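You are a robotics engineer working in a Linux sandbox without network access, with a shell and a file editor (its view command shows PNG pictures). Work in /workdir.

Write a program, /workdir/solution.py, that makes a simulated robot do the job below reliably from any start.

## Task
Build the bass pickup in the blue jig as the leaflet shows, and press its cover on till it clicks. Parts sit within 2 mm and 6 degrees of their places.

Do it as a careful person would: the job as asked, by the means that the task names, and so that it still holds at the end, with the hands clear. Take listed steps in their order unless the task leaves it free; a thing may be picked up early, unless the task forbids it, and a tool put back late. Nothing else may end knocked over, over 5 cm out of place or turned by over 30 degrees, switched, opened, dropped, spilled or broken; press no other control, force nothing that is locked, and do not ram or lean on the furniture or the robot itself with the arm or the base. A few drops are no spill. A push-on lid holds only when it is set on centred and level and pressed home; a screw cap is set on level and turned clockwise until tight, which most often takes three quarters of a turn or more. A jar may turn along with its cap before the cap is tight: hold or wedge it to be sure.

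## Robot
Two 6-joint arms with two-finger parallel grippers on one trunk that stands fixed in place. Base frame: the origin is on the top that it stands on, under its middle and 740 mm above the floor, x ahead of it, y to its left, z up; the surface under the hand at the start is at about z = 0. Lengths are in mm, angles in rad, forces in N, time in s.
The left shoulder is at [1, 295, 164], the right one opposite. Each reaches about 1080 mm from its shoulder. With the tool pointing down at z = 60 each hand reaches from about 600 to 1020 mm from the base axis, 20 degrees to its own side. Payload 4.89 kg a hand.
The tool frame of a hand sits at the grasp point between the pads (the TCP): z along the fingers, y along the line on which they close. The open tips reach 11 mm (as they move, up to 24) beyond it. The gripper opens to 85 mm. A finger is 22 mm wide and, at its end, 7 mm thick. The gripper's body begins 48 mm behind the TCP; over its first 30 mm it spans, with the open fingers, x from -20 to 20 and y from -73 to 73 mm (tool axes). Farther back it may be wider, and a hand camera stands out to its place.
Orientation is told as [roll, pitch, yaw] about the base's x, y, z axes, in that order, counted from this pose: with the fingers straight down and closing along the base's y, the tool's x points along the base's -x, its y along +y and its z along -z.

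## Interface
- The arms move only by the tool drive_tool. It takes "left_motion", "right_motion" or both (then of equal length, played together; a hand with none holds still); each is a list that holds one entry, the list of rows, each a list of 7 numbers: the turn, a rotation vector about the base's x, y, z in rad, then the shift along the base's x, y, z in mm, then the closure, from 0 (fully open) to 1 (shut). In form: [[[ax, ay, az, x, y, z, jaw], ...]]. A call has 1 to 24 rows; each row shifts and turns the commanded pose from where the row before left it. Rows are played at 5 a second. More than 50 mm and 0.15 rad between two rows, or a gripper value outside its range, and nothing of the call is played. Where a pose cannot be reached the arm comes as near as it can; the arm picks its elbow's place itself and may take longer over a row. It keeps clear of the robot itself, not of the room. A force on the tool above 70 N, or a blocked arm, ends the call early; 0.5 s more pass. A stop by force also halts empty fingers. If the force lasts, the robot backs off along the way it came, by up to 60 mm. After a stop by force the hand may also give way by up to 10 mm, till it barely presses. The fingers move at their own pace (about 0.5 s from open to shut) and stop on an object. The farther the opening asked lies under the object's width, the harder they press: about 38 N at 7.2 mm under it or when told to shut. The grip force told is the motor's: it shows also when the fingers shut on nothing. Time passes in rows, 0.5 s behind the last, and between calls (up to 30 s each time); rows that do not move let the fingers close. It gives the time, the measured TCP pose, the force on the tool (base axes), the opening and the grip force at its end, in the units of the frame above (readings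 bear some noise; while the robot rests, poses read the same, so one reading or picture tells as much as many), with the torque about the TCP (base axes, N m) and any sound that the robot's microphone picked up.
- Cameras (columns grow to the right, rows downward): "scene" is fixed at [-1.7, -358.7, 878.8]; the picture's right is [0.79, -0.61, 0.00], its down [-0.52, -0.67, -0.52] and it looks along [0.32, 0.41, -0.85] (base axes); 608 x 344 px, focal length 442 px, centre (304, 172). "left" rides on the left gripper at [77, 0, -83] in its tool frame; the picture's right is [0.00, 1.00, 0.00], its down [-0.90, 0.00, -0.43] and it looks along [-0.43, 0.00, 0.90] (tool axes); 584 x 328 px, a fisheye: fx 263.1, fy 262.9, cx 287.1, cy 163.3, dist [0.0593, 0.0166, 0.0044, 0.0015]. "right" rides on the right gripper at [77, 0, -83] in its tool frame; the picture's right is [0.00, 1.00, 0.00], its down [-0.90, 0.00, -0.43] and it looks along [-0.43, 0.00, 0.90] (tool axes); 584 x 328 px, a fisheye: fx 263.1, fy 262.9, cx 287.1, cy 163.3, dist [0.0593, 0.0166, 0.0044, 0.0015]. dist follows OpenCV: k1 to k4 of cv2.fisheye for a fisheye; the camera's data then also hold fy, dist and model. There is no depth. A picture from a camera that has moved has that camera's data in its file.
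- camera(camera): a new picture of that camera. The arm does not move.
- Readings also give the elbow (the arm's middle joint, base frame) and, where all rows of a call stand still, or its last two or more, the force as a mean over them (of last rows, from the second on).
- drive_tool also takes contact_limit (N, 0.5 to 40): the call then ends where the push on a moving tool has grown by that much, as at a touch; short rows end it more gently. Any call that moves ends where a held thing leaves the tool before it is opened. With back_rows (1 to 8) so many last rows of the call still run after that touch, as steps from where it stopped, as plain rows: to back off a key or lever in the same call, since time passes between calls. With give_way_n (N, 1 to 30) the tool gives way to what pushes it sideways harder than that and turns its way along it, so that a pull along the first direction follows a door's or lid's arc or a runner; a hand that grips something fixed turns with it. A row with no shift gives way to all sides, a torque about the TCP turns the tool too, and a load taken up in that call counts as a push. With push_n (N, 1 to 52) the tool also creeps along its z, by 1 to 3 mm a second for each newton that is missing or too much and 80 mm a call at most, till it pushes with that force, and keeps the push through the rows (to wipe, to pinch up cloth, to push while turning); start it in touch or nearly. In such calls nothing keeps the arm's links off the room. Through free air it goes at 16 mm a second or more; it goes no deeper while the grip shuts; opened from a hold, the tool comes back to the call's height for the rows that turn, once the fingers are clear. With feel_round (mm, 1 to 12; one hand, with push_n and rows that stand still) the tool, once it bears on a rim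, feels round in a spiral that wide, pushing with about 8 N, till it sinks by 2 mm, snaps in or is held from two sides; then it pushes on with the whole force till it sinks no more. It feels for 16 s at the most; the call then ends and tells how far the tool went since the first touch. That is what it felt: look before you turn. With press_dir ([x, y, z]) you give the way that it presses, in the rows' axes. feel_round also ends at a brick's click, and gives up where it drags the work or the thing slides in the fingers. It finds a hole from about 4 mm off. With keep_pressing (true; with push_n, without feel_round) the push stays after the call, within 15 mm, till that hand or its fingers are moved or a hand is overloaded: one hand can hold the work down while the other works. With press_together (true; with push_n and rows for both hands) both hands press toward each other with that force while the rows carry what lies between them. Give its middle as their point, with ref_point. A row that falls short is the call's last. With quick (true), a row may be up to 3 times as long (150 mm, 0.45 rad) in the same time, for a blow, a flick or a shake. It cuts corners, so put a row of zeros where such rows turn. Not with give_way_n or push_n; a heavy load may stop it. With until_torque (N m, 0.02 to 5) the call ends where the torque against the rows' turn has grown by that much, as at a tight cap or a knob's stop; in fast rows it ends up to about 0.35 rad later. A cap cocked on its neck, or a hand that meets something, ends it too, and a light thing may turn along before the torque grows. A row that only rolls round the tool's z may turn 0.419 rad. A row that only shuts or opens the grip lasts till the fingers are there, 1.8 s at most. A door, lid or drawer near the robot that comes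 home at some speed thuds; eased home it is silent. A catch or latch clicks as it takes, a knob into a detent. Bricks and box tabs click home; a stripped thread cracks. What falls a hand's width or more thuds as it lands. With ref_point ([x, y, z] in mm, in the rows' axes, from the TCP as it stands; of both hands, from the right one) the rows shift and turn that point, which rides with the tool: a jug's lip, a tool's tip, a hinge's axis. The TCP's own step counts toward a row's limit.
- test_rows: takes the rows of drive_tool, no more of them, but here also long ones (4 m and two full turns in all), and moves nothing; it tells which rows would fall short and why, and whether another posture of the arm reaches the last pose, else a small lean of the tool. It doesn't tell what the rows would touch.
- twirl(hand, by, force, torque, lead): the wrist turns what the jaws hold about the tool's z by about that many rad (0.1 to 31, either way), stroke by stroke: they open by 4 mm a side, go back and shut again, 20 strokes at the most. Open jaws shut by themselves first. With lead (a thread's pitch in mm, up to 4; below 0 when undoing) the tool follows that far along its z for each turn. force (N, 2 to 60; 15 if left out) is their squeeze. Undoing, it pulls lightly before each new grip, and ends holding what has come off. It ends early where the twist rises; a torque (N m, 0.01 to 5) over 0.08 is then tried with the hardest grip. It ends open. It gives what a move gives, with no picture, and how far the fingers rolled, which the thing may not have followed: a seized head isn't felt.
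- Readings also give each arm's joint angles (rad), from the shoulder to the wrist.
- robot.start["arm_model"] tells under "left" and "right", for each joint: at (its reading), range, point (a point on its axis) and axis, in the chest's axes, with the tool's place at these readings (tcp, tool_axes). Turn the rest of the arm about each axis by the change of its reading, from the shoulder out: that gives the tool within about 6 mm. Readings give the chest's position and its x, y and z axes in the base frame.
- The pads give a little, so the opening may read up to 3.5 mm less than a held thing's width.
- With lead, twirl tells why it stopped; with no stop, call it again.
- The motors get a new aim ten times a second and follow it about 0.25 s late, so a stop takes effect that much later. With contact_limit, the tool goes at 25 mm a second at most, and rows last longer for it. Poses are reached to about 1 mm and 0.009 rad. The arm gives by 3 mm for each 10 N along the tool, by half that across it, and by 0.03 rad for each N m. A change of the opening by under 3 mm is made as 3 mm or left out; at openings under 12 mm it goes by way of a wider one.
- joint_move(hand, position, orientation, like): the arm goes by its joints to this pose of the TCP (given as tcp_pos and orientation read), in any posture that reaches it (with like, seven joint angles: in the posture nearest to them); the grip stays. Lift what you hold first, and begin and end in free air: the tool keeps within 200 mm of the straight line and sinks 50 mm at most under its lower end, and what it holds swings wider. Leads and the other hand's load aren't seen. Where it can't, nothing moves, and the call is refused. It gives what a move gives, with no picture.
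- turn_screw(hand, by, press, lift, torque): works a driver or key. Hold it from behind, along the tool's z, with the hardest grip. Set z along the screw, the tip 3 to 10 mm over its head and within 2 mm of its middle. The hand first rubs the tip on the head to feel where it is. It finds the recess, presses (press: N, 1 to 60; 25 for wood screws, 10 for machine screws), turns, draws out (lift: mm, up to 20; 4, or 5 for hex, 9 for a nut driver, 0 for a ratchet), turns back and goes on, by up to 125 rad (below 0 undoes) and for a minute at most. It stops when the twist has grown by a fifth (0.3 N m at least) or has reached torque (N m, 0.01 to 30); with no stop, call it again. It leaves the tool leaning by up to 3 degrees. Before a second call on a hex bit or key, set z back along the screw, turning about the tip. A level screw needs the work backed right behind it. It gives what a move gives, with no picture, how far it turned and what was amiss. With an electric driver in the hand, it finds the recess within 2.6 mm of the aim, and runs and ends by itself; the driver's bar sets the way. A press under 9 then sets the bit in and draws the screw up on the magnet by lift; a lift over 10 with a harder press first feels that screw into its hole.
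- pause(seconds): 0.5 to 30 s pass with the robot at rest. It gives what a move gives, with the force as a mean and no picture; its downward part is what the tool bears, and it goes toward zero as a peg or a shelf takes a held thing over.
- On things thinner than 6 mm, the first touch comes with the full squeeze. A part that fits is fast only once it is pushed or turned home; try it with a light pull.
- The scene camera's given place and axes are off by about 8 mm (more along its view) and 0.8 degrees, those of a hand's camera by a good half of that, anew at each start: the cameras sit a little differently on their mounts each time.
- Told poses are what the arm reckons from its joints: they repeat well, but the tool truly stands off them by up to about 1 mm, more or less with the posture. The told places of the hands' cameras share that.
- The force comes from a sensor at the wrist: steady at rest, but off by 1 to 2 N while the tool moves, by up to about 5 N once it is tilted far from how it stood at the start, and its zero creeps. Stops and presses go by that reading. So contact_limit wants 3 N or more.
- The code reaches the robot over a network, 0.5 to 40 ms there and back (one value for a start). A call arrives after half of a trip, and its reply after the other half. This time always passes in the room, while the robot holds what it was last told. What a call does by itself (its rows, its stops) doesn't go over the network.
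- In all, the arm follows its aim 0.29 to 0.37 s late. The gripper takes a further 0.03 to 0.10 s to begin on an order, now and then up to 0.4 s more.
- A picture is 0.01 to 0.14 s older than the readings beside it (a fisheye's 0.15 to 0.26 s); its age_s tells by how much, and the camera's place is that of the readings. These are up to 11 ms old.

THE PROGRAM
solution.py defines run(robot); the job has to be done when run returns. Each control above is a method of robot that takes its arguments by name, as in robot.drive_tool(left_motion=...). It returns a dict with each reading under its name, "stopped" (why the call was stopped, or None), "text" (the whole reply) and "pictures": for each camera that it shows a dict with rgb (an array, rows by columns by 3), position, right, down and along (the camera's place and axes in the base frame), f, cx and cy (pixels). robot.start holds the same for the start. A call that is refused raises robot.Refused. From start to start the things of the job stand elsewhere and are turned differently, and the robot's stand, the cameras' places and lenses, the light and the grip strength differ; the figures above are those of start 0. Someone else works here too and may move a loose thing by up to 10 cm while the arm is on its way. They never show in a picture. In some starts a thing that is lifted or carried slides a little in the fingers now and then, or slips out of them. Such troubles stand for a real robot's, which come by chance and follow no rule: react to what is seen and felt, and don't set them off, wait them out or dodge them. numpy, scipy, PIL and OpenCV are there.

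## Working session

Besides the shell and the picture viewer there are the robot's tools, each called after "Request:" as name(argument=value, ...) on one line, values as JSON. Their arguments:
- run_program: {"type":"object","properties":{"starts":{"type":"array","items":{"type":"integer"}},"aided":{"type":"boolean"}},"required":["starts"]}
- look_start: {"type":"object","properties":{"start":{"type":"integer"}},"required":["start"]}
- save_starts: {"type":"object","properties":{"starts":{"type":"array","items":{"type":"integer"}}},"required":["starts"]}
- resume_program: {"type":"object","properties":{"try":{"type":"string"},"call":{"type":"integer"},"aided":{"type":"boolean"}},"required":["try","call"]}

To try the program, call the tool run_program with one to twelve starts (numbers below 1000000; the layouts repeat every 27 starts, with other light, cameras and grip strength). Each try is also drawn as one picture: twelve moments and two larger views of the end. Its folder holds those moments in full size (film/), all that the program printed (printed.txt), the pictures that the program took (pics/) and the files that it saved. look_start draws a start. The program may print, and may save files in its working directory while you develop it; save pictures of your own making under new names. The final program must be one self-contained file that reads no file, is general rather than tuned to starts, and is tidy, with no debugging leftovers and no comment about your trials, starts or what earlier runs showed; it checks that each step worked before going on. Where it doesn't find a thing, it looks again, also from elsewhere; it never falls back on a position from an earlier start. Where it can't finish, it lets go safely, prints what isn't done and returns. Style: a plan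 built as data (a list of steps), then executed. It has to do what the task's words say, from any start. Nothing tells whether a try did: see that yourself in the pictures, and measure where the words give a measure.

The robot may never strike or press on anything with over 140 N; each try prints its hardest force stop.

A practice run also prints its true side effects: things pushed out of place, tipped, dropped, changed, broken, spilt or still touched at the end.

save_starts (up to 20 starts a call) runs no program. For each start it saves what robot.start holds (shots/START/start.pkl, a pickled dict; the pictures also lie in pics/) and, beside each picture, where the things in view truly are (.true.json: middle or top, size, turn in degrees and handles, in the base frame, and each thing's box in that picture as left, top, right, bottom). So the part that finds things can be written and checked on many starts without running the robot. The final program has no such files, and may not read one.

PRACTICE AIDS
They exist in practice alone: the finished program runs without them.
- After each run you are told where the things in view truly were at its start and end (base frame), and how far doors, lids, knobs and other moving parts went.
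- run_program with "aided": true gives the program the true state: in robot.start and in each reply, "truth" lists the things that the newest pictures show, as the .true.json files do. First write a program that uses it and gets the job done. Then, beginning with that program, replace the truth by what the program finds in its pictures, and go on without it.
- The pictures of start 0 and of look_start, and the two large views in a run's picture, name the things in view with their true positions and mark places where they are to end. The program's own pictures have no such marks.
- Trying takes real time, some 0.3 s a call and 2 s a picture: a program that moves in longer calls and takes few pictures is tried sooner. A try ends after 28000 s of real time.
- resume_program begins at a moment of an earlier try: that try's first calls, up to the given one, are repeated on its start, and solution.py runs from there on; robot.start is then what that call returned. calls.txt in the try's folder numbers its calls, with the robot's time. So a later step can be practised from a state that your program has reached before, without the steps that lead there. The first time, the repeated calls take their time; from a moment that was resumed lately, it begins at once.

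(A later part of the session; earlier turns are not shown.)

Request:
run_program(starts=[216,243,245,248,250,253,256,259,263,267])

```text
start 216: the program ran to its end; ended at 835 s after 590 calls; force stops 0; side effects: none; picture: runs/034_start216/film.png
truly, at the start (base frame, mm): blue pickup jig middle [310.0, 135.0, 17.0], turned -90.0 degrees; brass baseplate middle [410.0, 340.0, 25.0], turned -90.0 degrees; white spacer frame middle [297.0, 340.0, 18.0], turned -90.0 degrees; grey magnet bar middle [215.0, 340.0, 18.0], turned -90.0 degrees; copper-wound coil middle [303.0, -70.0, 15.0], turned -90.0 degrees; white spacer frame middle [341.0, 340.0, 18.0], turned -90.0 degrees; grey magnet bar middle [257.0, 340.0, 18.0], turned -90.0 degrees; copper-wound coil middle [355.0, -70.0, 15.0], turned -90.0 degrees; steel pole piece middle [239.0, 27.0, 10.0], turned 98.0 degrees; steel pole piece middle [267.0, 27.0, 10.0], turned 48.0 degrees; steel pole piece middle [63.0, -203.0, 10.0], turned -16.0 degrees; steel pole piece middle [187.0, -120.0, 18.0], turned -76.0 degrees; steel pole piece middle [258.0, -219.0, 10.0], turned 32.0 degrees; steel pole piece middle [291.0, 19.0, 10.0], turned 91.0 degrees; steel pole piece middle [343.0, 22.0, 10.0], turned -42.0 degrees; steel pole piece middle [164.0, -204.0, 10.0], turned 15.0 degrees
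truly, at the end (base frame, mm): blue pickup jig middle [310.0, 135.0, 17.0], turned -90.0 degrees; brass baseplate middle [311.0, 136.0, 38.0], turned -90.0 degrees; white spacer frame middle [323.0, 136.0, 34.0], turned -90.0 degrees; grey magnet bar middle [299.0, 135.0, 34.0], turned -90.0 degrees; copper-wound coil middle [323.0, 136.0, 43.0], turned -89.0 degrees; white spacer frame middle [299.0, 136.0, 34.0], turned -90.0 degrees; grey magnet bar middle [324.0, 135.0, 34.0], turned -90.0 degrees; copper-wound coil middle [298.0, 136.0, 43.0], turned -90.0 degrees; steel pole piece middle [323.0, 136.0, 46.0], turned 98.0 degrees; steel pole piece middle [323.0, 154.0, 46.0], turned 3.0 degrees; steel pole piece middle [298.0, 100.0, 46.0], turned -15.0 degrees; steel pole piece middle [324.0, 100.0, 46.0], turned -76.0 degrees; steel pole piece middle [298.0, 154.0, 46.0], turned 32.0 degrees; steel pole piece middle [299.0, 118.0, 46.0], turned 58.0 degrees; steel pole piece middle [323.0, 172.0, 46.0], turned -42.0 degrees; steel pole piece middle [299.0, 136.0, 46.0], turned 13.0 degrees
near pole piece 4: the pole piece is no longer where it was
The pickup is built and its cover is on.

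start 243: the program ran to its end; ended at 412 s after 235 calls; force stops 0; side effects: none; picture: runs/034_start243/film.png
truly, at the start (base frame, mm): blue pickup jig middle [310.0, 135.0, 17.0], turned -90.0 degrees; brass baseplate middle [410.0, 340.0, 25.0], turned -90.0 degrees; white spacer frame middle [297.0, 340.0, 18.0], turned -90.0 degrees; grey magnet bar middle [215.0, 340.0, 18.0], turned -90.0 degrees; copper-wound coil middle [303.0, -70.0, 15.0], turned -90.0 degrees; white spacer frame middle [341.0, 340.0, 18.0], turned -90.0 degrees; grey magnet bar middle [257.0, 340.0, 18.0], turned -90.0 degrees; copper-wound coil middle [355.0, -70.0, 15.0], turned -90.0 degrees; steel pole piece middle [239.0, 27.0, 10.0], turned 98.0 degrees; steel pole piece middle [267.0, 27.0, 10.0], turned 48.0 degrees; steel pole piece middle [187.0, -120.0, 18.0], turned -76.0 degrees; steel pole piece middle [258.0, -219.0, 10.0], turned 32.0 degrees; steel pole piece middle [291.0, 19.0, 10.0], turned 91.0 degrees; steel pole piece middle [343.0, 22.0, 10.0], turned -42.0 degrees; steel pole piece middle [164.0, -204.0, 10.0], turned 15.0 degrees; steel pole piece middle [198.0, -187.0, 10.0], turned -176.0 degrees
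truly, at the end (base frame, mm): blue pickup jig middle [310.0, 135.0, 17.0], turned -90.0 degrees; brass baseplate middle [311.0, 134.0, 38.0], turned -90.0 degrees; white spacer frame middle [297.0, 142.0, 36.0], turned -90.0 degrees; grey magnet bar middle [215.0, 340.0, 18.0], turned -90.0 degrees; copper-wound coil middle [303.0, -70.0, 15.0], turned -90.0 degrees; white spacer frame middle [324.0, 134.0, 34.0], turned -90.0 degrees; grey magnet bar middle [257.0, 340.0, 18.0], turned -90.0 degrees; copper-wound coil middle [355.0, -70.0, 15.0], turned -90.0 degrees; steel pole piece middle [239.0, 27.0, 10.0], turned 98.0 degrees; steel pole piece middle [267.0, 27.0, 10.0], turned 48.0 degrees; steel pole piece middle [187.0, -120.0, 18.0], turned -76.0 degrees; steel pole piece middle [258.0, -219.0, 10.0], turned 32.0 degrees; steel pole piece middle [291.0, 19.0, 10.0], turned 91.0 degrees; steel pole piece middle [343.0, 22.0, 10.0], turned -42.0 degrees; steel pole piece middle [164.0, -204.0, 10.0], turned 15.0 degrees; steel pole piece middle [198.0, -187.0, 10.0], turned -176.0 degrees
baseplate: the baseplate slipped out of the fingers
near spacer: the spacer slipped out of the fingers
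Stopped: there is no spacer that a hand can take
Not done: near spacer, far magnet, near magnet, far coil, near coil, far pole piece 1, far pole piece 2, far pole piece 3, far pole piece 4, far pole piece 5, near pole piece 1, near pole piece 2, near pole piece 3, near pole piece 4, near pole piece 5, cover

start 245: the program ran to its end; ended at 488 s after 335 calls; force stops 0; side effects: none; picture: runs/034_start245/film.png
truly, at the start (base frame, mm): blue pickup jig middle [310.0, 135.0, 17.0], turned -90.0 degrees; brass baseplate middle [410.0, 340.0, 25.0], turned -90.0 degrees; white spacer frame middle [297.0, 340.0, 18.0], turned -90.0 degrees; grey magnet bar middle [215.0, 340.0, 18.0], turned -90.0 degrees; copper-wound coil middle [303.0, -70.0, 15.0], turned -90.0 degrees; white spacer frame middle [341.0, 340.0, 18.0], turned -90.0 degrees; grey magnet bar middle [257.0, 340.0, 18.0], turned -90.0 degrees; copper-wound coil middle [355.0, -70.0, 15.0], turned -90.0 degrees; steel pole piece middle [165.0, -38.0, 10.0], turned 100.0 degrees; steel pole piece middle [196.0, 21.0, 10.0], turned -125.0 degrees; steel pole piece middle [262.0, -218.0, 10.0], turned -55.0 degrees; steel pole piece middle [92.0, -181.0, 10.0], turned 61.0 degrees; steel pole piece middle [250.0, -70.0, 18.0], turned -38.0 degrees; steel pole piece middle [399.0, -150.0, 18.0], turned 174.0 degrees; steel pole piece middle [399.0, 28.0, 10.0], turned -139.0 degrees; steel pole piece middle [243.0, -162.0, 10.0], turned 50.0 degrees
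truly, at the end (base frame, mm): blue pickup jig middle [310.0, 135.0, 17.0], turned -90.0 degrees; brass baseplate middle [311.0, 136.0, 38.0], turned -90.0 degrees; white spacer frame middle [299.0, 136.0, 34.0], turned -90.0 degrees; grey magnet bar middle [298.0, 136.0, 34.0], turned -90.0 degrees; copper-wound coil middle [324.0, 136.0, 43.0], turned -90.0 degrees; white spacer frame middle [324.0, 136.0, 34.0], turned -90.0 degrees; grey magnet bar middle [323.0, 137.0, 34.0], turned -90.0 degrees; copper-wound coil middle [298.0, 154.0, 43.0], turned -90.0 degrees; steel pole piece middle [165.0, -38.0, 10.0], turned 100.0 degrees; steel pole piece middle [196.0, 21.0, 10.0], turned -125.0 degrees; steel pole piece middle [262.0, -218.0, 10.0], turned -55.0 degrees; steel pole piece middle [92.0, -181.0, 10.0], turned 61.0 degrees; steel pole piece middle [250.0, -70.0, 18.0], turned -38.0 degrees; steel pole piece middle [399.0, -150.0, 18.0], turned 174.0 degrees; steel pole piece middle [399.0, 28.0, 10.0], turned -139.0 degrees; steel pole piece middle [243.0, -162.0, 10.0], turned 50.0 degrees
far coil: the coil is 35 mm out of place in the fingers
near coil: the coil is 18 mm out of place in the fingers
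near coil: the coil is not in its seat
Stopped: there is no coil that a hand can take
Not done: near coil, far pole piece 1, far pole piece 2, far pole piece 3, far pole piece 4, far pole piece 5, near pole piece 1, near pole piece 2, near pole piece 3, near pole piece 4, near pole piece 5, cover

start 248: the program ran to its end; ended at 1002 s after 672 calls; force stops 0; side effects: none; picture: runs/034_start248/film.png
truly, at the start (base frame, mm): blue pickup jig middle [314.0, 52.0, 17.0], turned 174.0 degrees; brass baseplate middle [460.0, 290.0, 25.0], turned -90.0 degrees; white spacer frame middle [347.0, 290.0, 18.0], turned -90.0 degrees; grey magnet bar middle [265.0, 290.0, 18.0], turned -90.0 degrees; copper-wound coil middle [353.0, -120.0, 15.0], turned -90.0 degrees; white spacer frame middle [391.0, 290.0, 18.0], turned -90.0 degrees; grey magnet bar middle [307.0, 290.0, 18.0], turned -90.0 degrees; copper-wound coil middle [405.0, -120.0, 15.0], turned -90.0 degrees; steel pole piece middle [351.0, -42.0, 18.0], turned 84.0 degrees; steel pole piece middle [375.0, -219.0, 10.0], turned -78.0 degrees; steel pole piece middle [279.0, -244.0, 10.0], turned -14.0 degrees; steel pole piece middle [199.0, -119.0, 10.0], turned -55.0 degrees; steel pole piece middle [235.0, -241.0, 10.0], turned -160.0 degrees; steel pole piece middle [485.0, -203.0, 18.0], turned 113.0 degrees; steel pole piece middle [514.0, -205.0, 10.0], turned 169.0 degrees; steel pole piece middle [200.0, -202.0, 10.0], turned -12.0 degrees
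truly, at the end (base frame, mm): blue pickup jig middle [314.0, 52.0, 17.0], turned 174.0 degrees; brass baseplate middle [313.0, 53.0, 38.0], turned -6.0 degrees; white spacer frame middle [313.0, 40.0, 34.0], turned -5.0 degrees; grey magnet bar middle [314.0, 65.0, 34.0], turned -6.0 degrees; copper-wound coil middle [313.0, 40.0, 43.0], turned -5.0 degrees; white spacer frame middle [315.0, 65.0, 34.0], turned -5.0 degrees; grey magnet bar middle [313.0, 40.0, 34.0], turned -6.0 degrees; copper-wound coil middle [315.0, 65.0, 43.0], turned -5.0 degrees; steel pole piece middle [349.0, 37.0, 46.0], turned 78.0 degrees; steel pole piece middle [351.0, 62.0, 46.0], turned -84.0 degrees; steel pole piece middle [315.0, 65.0, 46.0], turned -20.0 degrees; steel pole piece middle [313.0, 40.0, 46.0], turned -60.0 degrees; steel pole piece middle [297.0, 67.0, 46.0], turned -168.0 degrees; steel pole piece middle [333.0, 64.0, 46.0], turned -162.0 degrees; steel pole piece middle [279.0, 68.0, 46.0], turned -107.0 degrees; steel pole piece middle [277.0, 44.0, 46.0], turned -17.0 degrees
far magnet: the magnet is 18 mm out of place in the fingers
near coil: the coil is not in its seat
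The pickup is built and its cover is on.

start 250: the program ran to its end; ended at 1256 s after 876 calls; force stops 0; side effects: none; picture: runs/034_start250/film.png
truly, at the start (base frame, mm): blue pickup jig middle [385.0, -155.0, 17.0], turned -146.0 degrees; brass baseplate middle [460.0, 40.0, 25.0], turned -90.0 degrees; white spacer frame middle [347.0, 40.0, 18.0], turned -90.0 degrees; grey magnet bar middle [265.0, 40.0, 18.0], turned -90.0 degrees; copper-wound coil middle [353.0, -370.0, 15.0], turned -90.0 degrees; white spacer frame middle [391.0, 40.0, 18.0], turned -90.0 degrees; grey magnet bar middle [307.0, 40.0, 18.0], turned -90.0 degrees; copper-wound coil middle [405.0, -370.0, 15.0], turned -90.0 degrees; steel pole piece middle [268.0, -276.0, 10.0], turned -128.0 degrees; steel pole piece middle [322.0, -357.0, 18.0], turned -84.0 degrees; steel pole piece middle [280.0, -501.0, 10.0], turned 166.0 degrees; steel pole piece middle [317.0, -468.0, 10.0], turned -168.0 degrees; steel pole piece middle [234.0, -435.0, 18.0], turned 15.0 degrees; steel pole piece middle [426.0, -468.0, 5.0], turned 0.0 degrees; steel pole piece middle [314.0, -277.0, 10.0], turned 118.0 degrees; steel pole piece middle [222.0, -410.0, 9.0], turned 168.0 degrees
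truly, at the end (base frame, mm): blue pickup jig middle [385.0, -155.0, 17.0], turned -146.0 degrees; brass baseplate middle [384.0, -156.0, 38.0], turned -146.0 degrees; white spacer frame middle [377.0, -145.0, 34.0], turned -146.0 degrees; grey magnet bar middle [377.0, -145.0, 34.0], turned 33.0 degrees; copper-wound coil middle [378.0, -145.0, 43.0], turned -146.0 degrees; white spacer frame middle [392.0, -166.0, 34.0], turned -146.0 degrees; grey magnet bar middle [392.0, -165.0, 34.0], turned -146.0 degrees; copper-wound coil middle [392.0, -166.0, 43.0], turned -147.0 degrees; steel pole piece middle [406.0, -156.0, 46.0], turned 176.0 degrees; steel pole piece middle [391.0, -166.0, 46.0], turned -72.0 degrees; steel pole piece middle [408.0, -125.0, 46.0], turned 177.0 degrees; steel pole piece middle [362.0, -186.0, 46.0], turned 135.0 degrees; steel pole piece middle [376.0, -176.0, 46.0], turned 26.0 degrees; steel pole piece middle [348.0, -165.0, 46.0], turned 139.0 degrees; steel pole piece middle [421.0, -146.0, 46.0], turned 63.0 degrees; steel pole piece middle [378.0, -145.0, 46.0], turned -158.0 degrees
far magnet: the magnet is 16 mm out of place in the fingers
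far magnet: the magnet is no longer where it was
near magnet: the magnet is 17 mm out of place in the fingers
near magnet: the magnet is no longer where it was
near magnet: the magnet is no longer where it was
near coil: the coil is not in its seat
cover: the cover is 18 mm out of place in the fingers
The pickup is built and its cover is on.

start 253: the program ran to its end; ended at 439 s after 271 calls; force stops 0; side effects: none; picture: runs/034_start253/film.png
truly, at the start (base frame, mm): blue pickup jig middle [250.0, 140.0, 17.0], turned 126.0 degrees; brass baseplate middle [410.0, 340.0, 25.0], turned -90.0 degrees; white spacer frame middle [297.0, 340.0, 18.0], turned -90.0 degrees; grey magnet bar middle [215.0, 340.0, 18.0], turned -90.0 degrees; copper-wound coil middle [303.0, -70.0, 15.0], turned -90.0 degrees; white spacer frame middle [341.0, 340.0, 18.0], turned -90.0 degrees; grey magnet bar middle [257.0, 340.0, 18.0], turned -90.0 degrees; copper-wound coil middle [353.0, -39.0, 15.0], turned -96.0 degrees; steel pole piece middle [181.0, 6.0, 18.0], turned 81.0 degrees; steel pole piece middle [272.0, -9.0, 18.0], turned 159.0 degrees; steel pole piece middle [272.0, -62.0, 18.0], turned -23.0 degrees; steel pole piece middle [283.0, -218.0, 10.0], turned 138.0 degrees; steel pole piece middle [238.0, -211.0, 10.0], turned 53.0 degrees; steel pole piece middle [369.0, -146.0, 18.0], turned 78.0 degrees; steel pole piece middle [185.0, -18.0, 18.0], turned -30.0 degrees; steel pole piece middle [144.0, -183.0, 10.0], turned -2.0 degrees
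truly, at the end (base frame, mm): blue pickup jig middle [250.0, 140.0, 17.0], turned 126.0 degrees; brass baseplate middle [249.0, 140.0, 38.0], turned -54.0 degrees; white spacer frame middle [239.0, 132.0, 34.0], turned -53.0 degrees; grey magnet bar middle [256.0, 151.0, 37.0], turned -54.0 degrees; copper-wound coil middle [303.0, -70.0, 15.0], turned -90.0 degrees; white spacer frame middle [259.0, 147.0, 34.0], turned -54.0 degrees; grey magnet bar middle [239.0, 133.0, 34.0], turned -53.0 degrees; copper-wound coil middle [353.0, -39.0, 15.0], turned -96.0 degrees; steel pole piece middle [181.0, 6.0, 18.0], turned 81.0 degrees; steel pole piece middle [272.0, -9.0, 18.0], turned 159.0 degrees; steel pole piece middle [272.0, -62.0, 18.0], turned -23.0 degrees; steel pole piece middle [283.0, -218.0, 10.0], turned 138.0 degrees; steel pole piece middle [238.0, -211.0, 10.0], turned 53.0 degrees; steel pole piece middle [369.0, -146.0, 18.0], turned 78.0 degrees; steel pole piece middle [185.0, -18.0, 18.0], turned -30.0 degrees; steel pole piece middle [144.0, -183.0, 10.0], turned -2.0 degrees
near spacer: the spacer is 13 mm out of place in the fingers
near magnet: the magnet is not in its seat
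Stopped: there is no magnet that a hand can take
Not done: near magnet, far coil, near coil, far pole piece 1, far pole piece 2, far pole piece 3, far pole piece 4, far pole piece 5, near pole piece 1, near pole piece 2, near pole piece 3, near pole piece 4, near pole piece 5, cover

start 256: the program ran to its end; ended at 1178 s after 798 calls; force stops 0; side effects: none; picture: runs/034_start256/film.png
truly, at the start (base frame, mm): blue pickup jig middle [360.0, 85.0, 17.0], turned -90.0 degrees; brass baseplate middle [460.0, 290.0, 25.0], turned -90.0 degrees; white spacer frame middle [347.0, 290.0, 18.0], turned -90.0 degrees; grey magnet bar middle [265.0, 290.0, 18.0], turned -90.0 degrees; copper-wound coil middle [353.0, -120.0, 15.0], turned -90.0 degrees; white spacer frame middle [391.0, 290.0, 18.0], turned -90.0 degrees; grey magnet bar middle [307.0, 290.0, 18.0], turned -90.0 degrees; copper-wound coil middle [405.0, -120.0, 15.0], turned -90.0 degrees; steel pole piece middle [230.0, -29.0, 10.0], turned -74.0 degrees; steel pole piece middle [474.0, -40.0, 18.0], turned -11.0 degrees; steel pole piece middle [216.0, -212.0, 10.0], turned 23.0 degrees; steel pole piece middle [237.0, -158.0, 18.0], turned 114.0 degrees; steel pole piece middle [229.0, -255.0, 10.0], turned 117.0 degrees; steel pole piece middle [485.0, -203.0, 18.0], turned -111.0 degrees; steel pole piece middle [397.0, -21.0, 10.0], turned -97.0 degrees; steel pole piece middle [281.0, -261.0, 10.0], turned -173.0 degrees
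truly, at the end (base frame, mm): blue pickup jig middle [360.0, 85.0, 17.0], turned -90.0 degrees; brass baseplate middle [361.0, 86.0, 38.0], turned -90.0 degrees; white spacer frame middle [348.0, 86.0, 34.0], turned -90.0 degrees; grey magnet bar middle [348.0, 85.0, 34.0], turned -90.0 degrees; copper-wound coil middle [373.0, 85.0, 43.0], turned -90.0 degrees; white spacer frame middle [373.0, 85.0, 34.0], turned -90.0 degrees; grey magnet bar middle [374.0, 86.0, 34.0], turned -90.0 degrees; copper-wound coil middle [348.0, 85.0, 43.0], turned -90.0 degrees; steel pole piece middle [373.0, 85.0, 46.0], turned -97.0 degrees; steel pole piece middle [373.0, 103.0, 46.0], turned -11.0 degrees; steel pole piece middle [348.0, 85.0, 46.0], turned 0.0 degrees; steel pole piece middle [374.0, 68.0, 46.0], turned 114.0 degrees; steel pole piece middle [349.0, 49.0, 46.0], turned 120.0 degrees; steel pole piece middle [348.0, 121.0, 46.0], turned -110.0 degrees; steel pole piece middle [373.0, 121.0, 46.0], turned -98.0 degrees; steel pole piece middle [348.0, 67.0, 46.0], turned -171.0 degrees
near spacer: the spacer is 25 mm out of place in the fingers
far magnet: the magnet did not go in
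near coil: the coil is not in its seat
near coil: the hand met something before it got to the coil
near coil: the hand met something before it got to the coil
cover: the cover is 37 mm out of place in the fingers
The pickup is built and its cover is on.

start 259: the program ran to its end; ended at 935 s after 648 calls; force stops 0; side effects: none; picture: runs/034_start259/film.png
truly, at the start (base frame, mm): blue pickup jig middle [310.0, 135.0, 17.0], turned -90.0 degrees; brass baseplate middle [410.0, 340.0, 25.0], turned -90.0 degrees; white spacer frame middle [297.0, 340.0, 18.0], turned -90.0 degrees; grey magnet bar middle [215.0, 340.0, 18.0], turned -90.0 degrees; copper-wound coil middle [303.0, -70.0, 15.0], turned -90.0 degrees; white spacer frame middle [341.0, 340.0, 18.0], turned -90.0 degrees; grey magnet bar middle [257.0, 340.0, 18.0], turned -90.0 degrees; copper-wound coil middle [343.0, -134.0, 15.0], turned 89.0 degrees; steel pole piece middle [427.0, -153.0, 18.0], turned -34.0 degrees; steel pole piece middle [180.0, 30.0, 10.0], turned -18.0 degrees; steel pole piece middle [193.0, -166.0, 10.0], turned 35.0 degrees; steel pole piece middle [280.0, -169.0, 10.0], turned -90.0 degrees; steel pole piece middle [260.0, -219.0, 10.0], turned -23.0 degrees; steel pole piece middle [226.0, 30.0, 10.0], turned -138.0 degrees; steel pole piece middle [344.0, 12.0, 18.0], turned 131.0 degrees; steel pole piece middle [227.0, -162.0, 10.0], turned -44.0 degrees
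truly, at the end (base frame, mm): blue pickup jig middle [310.0, 135.0, 17.0], turned -90.0 degrees; brass baseplate middle [311.0, 136.0, 38.0], turned -90.0 degrees; white spacer frame middle [299.0, 136.0, 34.0], turned -90.0 degrees; grey magnet bar middle [298.0, 135.0, 34.0], turned -90.0 degrees; copper-wound coil middle [323.0, 135.0, 43.0], turned -90.0 degrees; white spacer frame middle [324.0, 135.0, 34.0], turned -90.0 degrees; grey magnet bar middle [324.0, 136.0, 34.0], turned -90.0 degrees; copper-wound coil middle [298.0, 135.0, 43.0], turned 90.0 degrees; steel pole piece middle [298.0, 153.0, 46.0], turned -34.0 degrees; steel pole piece middle [324.0, 135.0, 46.0], turned -17.0 degrees; steel pole piece middle [299.0, 135.0, 46.0], turned 34.0 degrees; steel pole piece middle [324.0, 99.0, 46.0], turned -90.0 degrees; steel pole piece middle [298.0, 117.0, 46.0], turned -23.0 degrees; steel pole piece middle [324.0, 153.0, 46.0], turned -138.0 degrees; steel pole piece middle [323.0, 171.0, 46.0], turned 131.0 degrees; steel pole piece middle [298.0, 171.0, 46.0], turned -44.0 degrees
baseplate: the fingers missed the baseplate
near coil: the coil is not in its seat
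cover: the cover is 18 mm out of place in the fingers
The pickup is built and its cover is on.

start 263: the program ran to its end; ended at 1149 s after 775 calls; force stops 0; side effects: none; picture: runs/034_start263/film.png
truly, at the start (base frame, mm): blue pickup jig middle [307.0, 85.0, 17.0], turned 47.0 degrees; brass baseplate middle [505.0, 378.0, 17.0], turned 140.0 degrees; white spacer frame middle [347.0, 290.0, 18.0], turned -90.0 degrees; grey magnet bar middle [265.0, 290.0, 18.0], turned -90.0 degrees; copper-wound coil middle [353.0, -120.0, 15.0], turned -90.0 degrees; white spacer frame middle [391.0, 290.0, 18.0], turned -90.0 degrees; grey magnet bar middle [307.0, 290.0, 18.0], turned -90.0 degrees; copper-wound coil middle [405.0, -120.0, 15.0], turned -90.0 degrees; steel pole piece middle [330.0, -45.0, 18.0], turned 165.0 degrees; steel pole piece middle [260.0, -88.0, 18.0], turned 180.0 degrees; steel pole piece middle [123.0, -225.0, 10.0], turned -72.0 degrees; steel pole piece middle [195.0, -225.0, 10.0], turned -12.0 degrees; steel pole piece middle [198.0, -184.0, 10.0], turned 12.0 degrees; steel pole piece middle [425.0, -25.0, 10.0], turned 83.0 degrees; steel pole piece middle [384.0, -213.0, 10.0], turned -8.0 degrees; steel pole piece middle [240.0, -256.0, 10.0], turned -4.0 degrees
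truly, at the end (base frame, mm): blue pickup jig middle [307.0, 85.0, 17.0], turned 47.0 degrees; brass baseplate middle [308.0, 85.0, 38.0], turned -133.0 degrees; white spacer frame middle [300.0, 94.0, 34.0], turned -133.0 degrees; grey magnet bar middle [317.0, 76.0, 34.0], turned -134.0 degrees; copper-wound coil middle [299.0, 94.0, 43.0], turned -133.0 degrees; white spacer frame middle [317.0, 77.0, 34.0], turned -133.0 degrees; copper-wound coil middle [318.0, 77.0, 43.0], turned -133.0 degrees; steel pole piece middle [274.0, 68.0, 46.0], turned 167.0 degrees; steel pole piece middle [287.0, 81.0, 46.0], turned -178.0 degrees; steel pole piece middle [299.0, 94.0, 46.0], turned 84.0 degrees; steel pole piece middle [293.0, 50.0, 46.0], turned 83.0 degrees; black pickup cover middle [308.0, 85.0, 42.0], turned 47.0 degrees
far coil: the coil is 14 mm out of place in the fingers
far coil: the coil is not in its seat
near coil: the coil is 30 mm out of place in the fingers
near pole piece 4: the fingers missed the pole piece
cover: the cover is 14 mm out of place in the fingers
The pickup is built and its cover is on.

start 267: the program ran to its end; ended at 1268 s after 808 calls; force stops 0; side effects: none; picture: runs/034_start267/film.png
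truly, at the start (base frame, mm): blue pickup jig middle [278.0, 138.0, 17.0], turned 73.0 degrees; brass baseplate middle [466.0, 394.0, 18.0], turned 178.0 degrees; white spacer frame middle [297.0, 340.0, 18.0], turned -90.0 degrees; grey magnet bar middle [215.0, 340.0, 18.0], turned -90.0 degrees; copper-wound coil middle [303.0, -70.0, 15.0], turned -90.0 degrees; white spacer frame middle [341.0, 340.0, 18.0], turned -90.0 degrees; grey magnet bar middle [257.0, 340.0, 18.0], turned -90.0 degrees; copper-wound coil middle [355.0, -70.0, 15.0], turned -90.0 degrees; steel pole piece middle [173.0, 3.0, 10.0], turned -39.0 degrees; steel pole piece middle [294.0, -168.0, 10.0], turned 171.0 degrees; steel pole piece middle [209.0, -196.0, 10.0], turned 175.0 degrees; steel pole piece middle [150.0, -63.0, 10.0], turned 160.0 degrees; steel pole piece middle [186.0, -39.0, 18.0], turned -62.0 degrees; steel pole piece middle [313.0, 19.0, 10.0], turned 30.0 degrees; steel pole piece middle [272.0, -198.0, 10.0], turned 127.0 degrees; steel pole piece middle [189.0, -160.0, 10.0], turned 156.0 degrees
truly, at the end (base frame, mm): blue pickup jig middle [278.0, 138.0, 17.0], turned 73.0 degrees; brass baseplate middle [279.0, 137.0, 38.0], turned -107.0 degrees; white spacer frame middle [267.0, 141.0, 34.0], turned -107.0 degrees; grey magnet bar middle [266.0, 141.0, 34.0], turned -107.0 degrees; copper-wound coil middle [267.0, 141.0, 43.0], turned -107.0 degrees; white spacer frame middle [290.0, 134.0, 34.0], turned -107.0 degrees; grey magnet bar middle [290.0, 134.0, 34.0], turned -107.0 degrees; copper-wound coil middle [291.0, 134.0, 43.0], turned 73.0 degrees; steel pole piece middle [256.0, 107.0, 46.0], turned -118.0 degrees; steel pole piece middle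 [261.0, 124.0, 46.0], turned -49.0 degrees; steel pole piece middle [296.0, 151.0, 46.0], turned 38.0 degrees; black pickup cover middle [279.0, 137.0, 42.0], turned -107.0 degrees
baseplate: the fingers missed the baseplate
far magnet: the magnet slipped out of the fingers
near magnet: the fingers missed the magnet
near coil: the coil is not in its seat
far pole piece 2: the pole piece did not go in
far pole piece 2: the pole piece is no longer where it was
The pickup is built and its cover is on.
```

```bash
cd /workdir; for s in 243 245 253; do echo "=== $s"; grep -v '^   #' runs/034_start$s/log.txt | grep -v '^   [a-z]' | tail -32 | cut -c1-230; done; grep -n 'coil' -A8 runs/034_start216/log.txt | grep -v '   #' | sed -n 20,40p | cut -c1-200
```

```text
=== 243
 grasp right at [340.3  340.86  13.87   0.07   0.08  90.01] cost 2.2 [340.34 340.9   40.09  -0.07  -0.08 -89.99] 24.0 30.5 True
 confirm #123 spacer True [340.62 339.94  13.8    0.07  -0.    90.  ] 0.88
 sight #132 grip [  0.14   0.03 -25.89  -0.01   0.15  -0.01] ag 0.91 jig [309.46 134.81  -0.05  -0.     0.02 -89.91] 0.81 off seat [ 0.17 -0.28 40.69 -0.02  0.1  -0.01]
 sight #135 grip [  0.13   0.03 -25.86  -0.     0.11   0.01] ag 0.91 jig [309.57 134.61  -0.09   0.     0.02 -89.93] 0.82 off seat [-0.14 -0.43 25.35 -0.03  0.06  0.02]
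 insert True (0, 0) err [ 0.03  0.32 -0.47] [ 0.22 -0.02  0.03] lowest 0.0
 tamp True -0.11
 seat #148 True [-0.2   0.08 -0.   -0.    0.   -0.1 ] 0.98
== 2 near spacer after call 148 t=220.6 cpu=41
 grasp right at [296.21 340.74  14.09   0.19  -0.07  90.05] cost 1.2 [296.3  340.71  40.32  -0.19   0.07 -89.95] 24.0 36.0 True
 confirm #151 spacer True [296.47 340.03  14.06   0.18  -0.09  89.95] 0.98
!! near spacer: the spacer slipped out of the fingers
 tamp False 2.03
 seek spacer missing 0  [294.95 144.97  30.97   0.1   -0.28  89.45] 0.88
 search spacer [297.3  134.89  70.86] missing 0 [array([294.95, 144.97,  30.97,   0.1 ,  -0.28,  89.45])]
 grasp right at [294.95 144.97  30.97   0.1   -0.28  89.45] NONE
 review spacer missing 0 poles missing 0
 grasp right at [294.95 144.97  30.97   0.1   -0.28  89.45] NONE
 seek spacer missing 0  [295.56 143.5   31.78   2.05  -2.37  90.11] 0.82
 search spacer [294.93 169.97  30.97] missing 0 [array([295.56, 143.5 ,  31.78,   2.05,  -2.37,  90.11])]
 drag from [294.95 144.97  30.97   0.1   -0.28  89.45] by [-0.03 25.    0.  ]
 grasp right at [295.56 143.5   31.78   2.05  -2.37  90.11] NONE
 seek spacer missing 0  [295.91 143.57  30.9    0.08  -0.62  90.03] 0.8
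 search spacer [295.53 168.5   31.78] missing 0 [array([295.91, 143.57,  30.9 ,   0.08,  -0.62,  90.03])]
 drag from [295.56 143.5   31.78   2.05  -2.37  90.11] by [-0.03 25.    0.  ]
 grasp right at [295.91 143.57  30.9    0.08  -0.62  90.03] NONE
 seek spacer missing 0  [296.68 142.93  30.6    0.07   0.3   90.1 ] 0.84
 search spacer [295.89 168.57  30.9 ] missing 0 [array([296.68, 142.93,  30.6 ,   0.07,   0.3 ,  90.1 ])]
 drag from [295.91 143.57  30.9    0.08  -0.62  90.03] by [-0.03 25.    0.  ]
 grasp right at [296.68 142.93  30.6    0.07   0.3   90.1 ] NONE
!! Stopped: there is no spacer that a hand can take
!! Not done: near spacer, far magnet, near magnet, far coil, near coil, far pole piece 1, far pole piece 2, far pole piece 3, far pole piece 4, far pole piece 5, near pole piece 1, near pole piece 2, near pole piece 3, near pole p
END calls 235 cpu 76 MB 360
=== 245
 sight #253 grip [  0.02   0.2  -31.84   0.01   0.1   -0.07] ag 0.89 jig [310.14 136.04  -0.02  -0.    -0.   -90.01] 0.75 off seat [ -0.51  -0.43  18.03   0.02   0.13 179.82]
 insert True (0, 0) err [-0.3   0.23  0.18] [ 0.   -0.01 -0.14] lowest 0.0
 tamp True 0.42
 seat #266 True [-0.5   0.1   0.   -0.    0.    0.04] 0.94
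== 6 near coil after call 266 t=371.4 cpu=46
 grasp right at [355.47 -69.9    8.16  -0.03  -0.16  90.04] cost 1.5 [355.45 -69.99  40.09  -0.03  -0.16  90.04] 24.0 36.0 True
 confirm #269 coil True [355.31 -69.38   8.11  -0.03  -0.09  90.03] 0.99
 INJECT shift -18.0
!! near coil: the coil is 18 mm out of place in the fingers
 set_down [214.95 116.95  62.07   0.08  -0.13  89.7 ]
 grasp right at [214.87 135.68   0.     0.     0.    90.03] cost 0.7 [214.87 135.68  31.92   0.     0.    90.03] 24.0 36.0 True
 confirm #291 coil True [215.13 135.45   0.05   0.    -0.03  89.88] 0.97
 sight #300 grip [  0.14   0.2  -32.49   0.    -0.19  -0.14] ag 0.8 jig [310.16 136.03   0.12  -0.02  -0.   -90.07] 0.78 off seat [ -0.02   0.17  34.58  -0.17   0.17 179.89]
 sight #303 grip [  0.11   0.16 -32.42   0.01  -0.12  -0.08] ag 0.89 jig [310.28 136.34   0.05  -0.01   0.   -90.04] 0.89 off seat [ -0.12   0.17  18.54   0.17  -0.14 179.91]
 INJECT aside (-18.0, 0)
 insert True (-18.0, 0) err [-17.6    0.1    4.83] [-0.23  0.05 -0.06] lowest 5.5
 tamp True 0.35
 seat #316 False [ 0.01 -0.01 -0.   -0.   -0.    0.11] 0.68
!! near coil: the coil is not in its seat
 tamp True 0.12
 seat #323 False [-0.1  -0.03  0.   -0.    0.    0.07] 0.7
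 seek coil missing 0  [298.44 154.36  35.31   0.49   0.02  90.13] 0.7
 search coil [298.51 136.49  36.78] missing 0 [array([298.44, 154.36,  35.31,   0.49,   0.02,  90.13])]
 grasp right at [298.44 154.36  35.31   0.49   0.02  90.13] NONE
 review coil missing 0 poles missing 0
 grasp right at [298.44 154.36  35.31   0.49   0.02  90.13] NONE
 grasp right at [298.44 154.36  35.31   0.49   0.02  90.13] NONE
 grasp right at [298.44 154.36  35.31   0.49   0.02  90.13] NONE
 grasp right at [298.44 154.36  35.31   0.49   0.02  90.13] NONE
!! Stopped: there is no coil that a hand can take
!! Not done: near coil, far pole piece 1, far pole piece 2, far pole piece 3, far pole piece 4, far pole piece 5, near pole piece 1, near pole piece 2, near pole piece 3, near pole piece 4, near pole piece 5, cover
END calls 335 cpu 70 MB 377
=== 253
 confirm #174 magnet True [257.29 340.3   14.56   0.09  -0.03  90.07] 1.0
 feel_top -0.16
 sight #187 grip [  0.14   0.11 -26.43   0.     0.09   0.  ] ag 0.81 jig [249.48 140.61  -0.14  -0.01   0.   126.39] 0.87 off seat [ 0.69  0.05 40.91  0.14  0.3  -0.2 ]
 sight #190 grip [  0.17   0.13 -26.37  -0.     0.01  -0.09] ag 0.93 jig [249.47 140.75  -0.08  -0.01   0.01 126.34] 0.88 off seat [ 0.24  0.02 12.09  0.05 -0.3  -0.22]
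 insert True (0, 0) err [0.17 0.19 4.91] [0.12 0.17 0.32] lowest 5.5
 tamp True -0.21
 seat #202 True [-0.  0.  0. -0.  0. -0.] 0.95
== 4 near magnet after call 202 t=293.9 cpu=41
 grasp right at [214.83 340.08  14.53  -0.13  -0.19  89.86] cost 0.7 [214.76 339.99  41.03  -0.13  -0.19  89.86] 12.0 24.0 True
 confirm #205 magnet True [214.86 339.09  14.61  -0.13  -0.25  90.05] 1.0
 feel_top -0.01
 sight #218 grip [ -0.66   0.14 -26.03  -0.    -0.42   0.01] ag 0.79 jig [249.4  140.74  -0.18   0.    -0.   126.37] 0.76 off seat [-0.42 -0.59 40.71 -0.32 -0.33 -0.05]
 sight #221 grip [ -0.72   0.16 -26.08  -0.    -0.41  -0.05] ag 0.9 jig [249.58 140.7   -0.16   0.01  -0.   126.21] 0.83 off seat [ 0.39 -0.64 13.08 -0.24  0.18  0.02]
 insert False (0, 0) err [ 0.34 -0.67  6.19] [ 0.21 -0.41  0.14] lowest 6.0
 sight #228 grip [ -0.64   0.14 -25.8    0.    -1.25  -0.06] ag 0.85 jig [249.4  140.52  -0.06   0.     0.02 126.27] 0.84 off seat [  2.75 -13.44  30.77   0.25  -1.2   -0.06]
 insert False (0, 0) err [ 0.49 -0.39  6.09] [-0.11 -0.46  0.03] lowest 6.5
 sight #235 grip [ -0.62   0.12 -25.28   0.01  -2.25  -0.09] ag 0.89 jig [249.31 140.57   0.01   0.     0.03 126.39] 0.79 off seat [  1.64 -12.9   31.09   0.22  -1.28  -0.2 ]
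 insert True (0.8, 0) err [ 1.23 -0.18  5.76] [ 0.01 -0.15 -0.14] lowest 7.0
 tamp False 3.59
!! near magnet: the magnet is not in its seat
 tamp False 3.49
 seek magnet missing 0 tumbled [255.45 150.7   32.7   -4.28  -4.7  126.43] 0.79
 search magnet [259.33 149.87  36.06] missing 0 [array([255.45, 150.7 ,  32.7 ,  -4.28,  -4.7 , 126.43])]
 grasp right at [255.45 150.7   32.7   -4.28  -4.7  126.43] NONE
 review magnet missing 0 poles missing 0
 grasp right at [255.45 150.7   32.7   -4.28  -4.7  126.43] NONE
 grasp right at [255.45 150.7   32.7   -4.28  -4.7  126.43] NONE
 grasp right at [255.45 150.7   32.7   -4.28  -4.7  126.43] NONE
 grasp right at [255.45 150.7   32.7   -4.28  -4.7  126.43] NONE
!! Stopped: there is no magnet that a hand can take
!! Not done: near magnet, far coil, near coil, far pole piece 1, far pole piece 2, far pole piece 3, far pole piece 4, far pole piece 5, near pole piece 1, near pole piece 2, near pole piece 3, near pole piece 4, near pole piece 5
END calls 271 cpu 63 MB 362
254- sight #263 grip [  0.08   0.27 -32.41  -0.     0.1   -0.04] ag 0.83 jig [310.38 135.59  -0.06  -0.01   0.01 -90.02] 0.88 off seat [  -0.14   -0.14   34.54    0.13    0.01 -179.89]
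```

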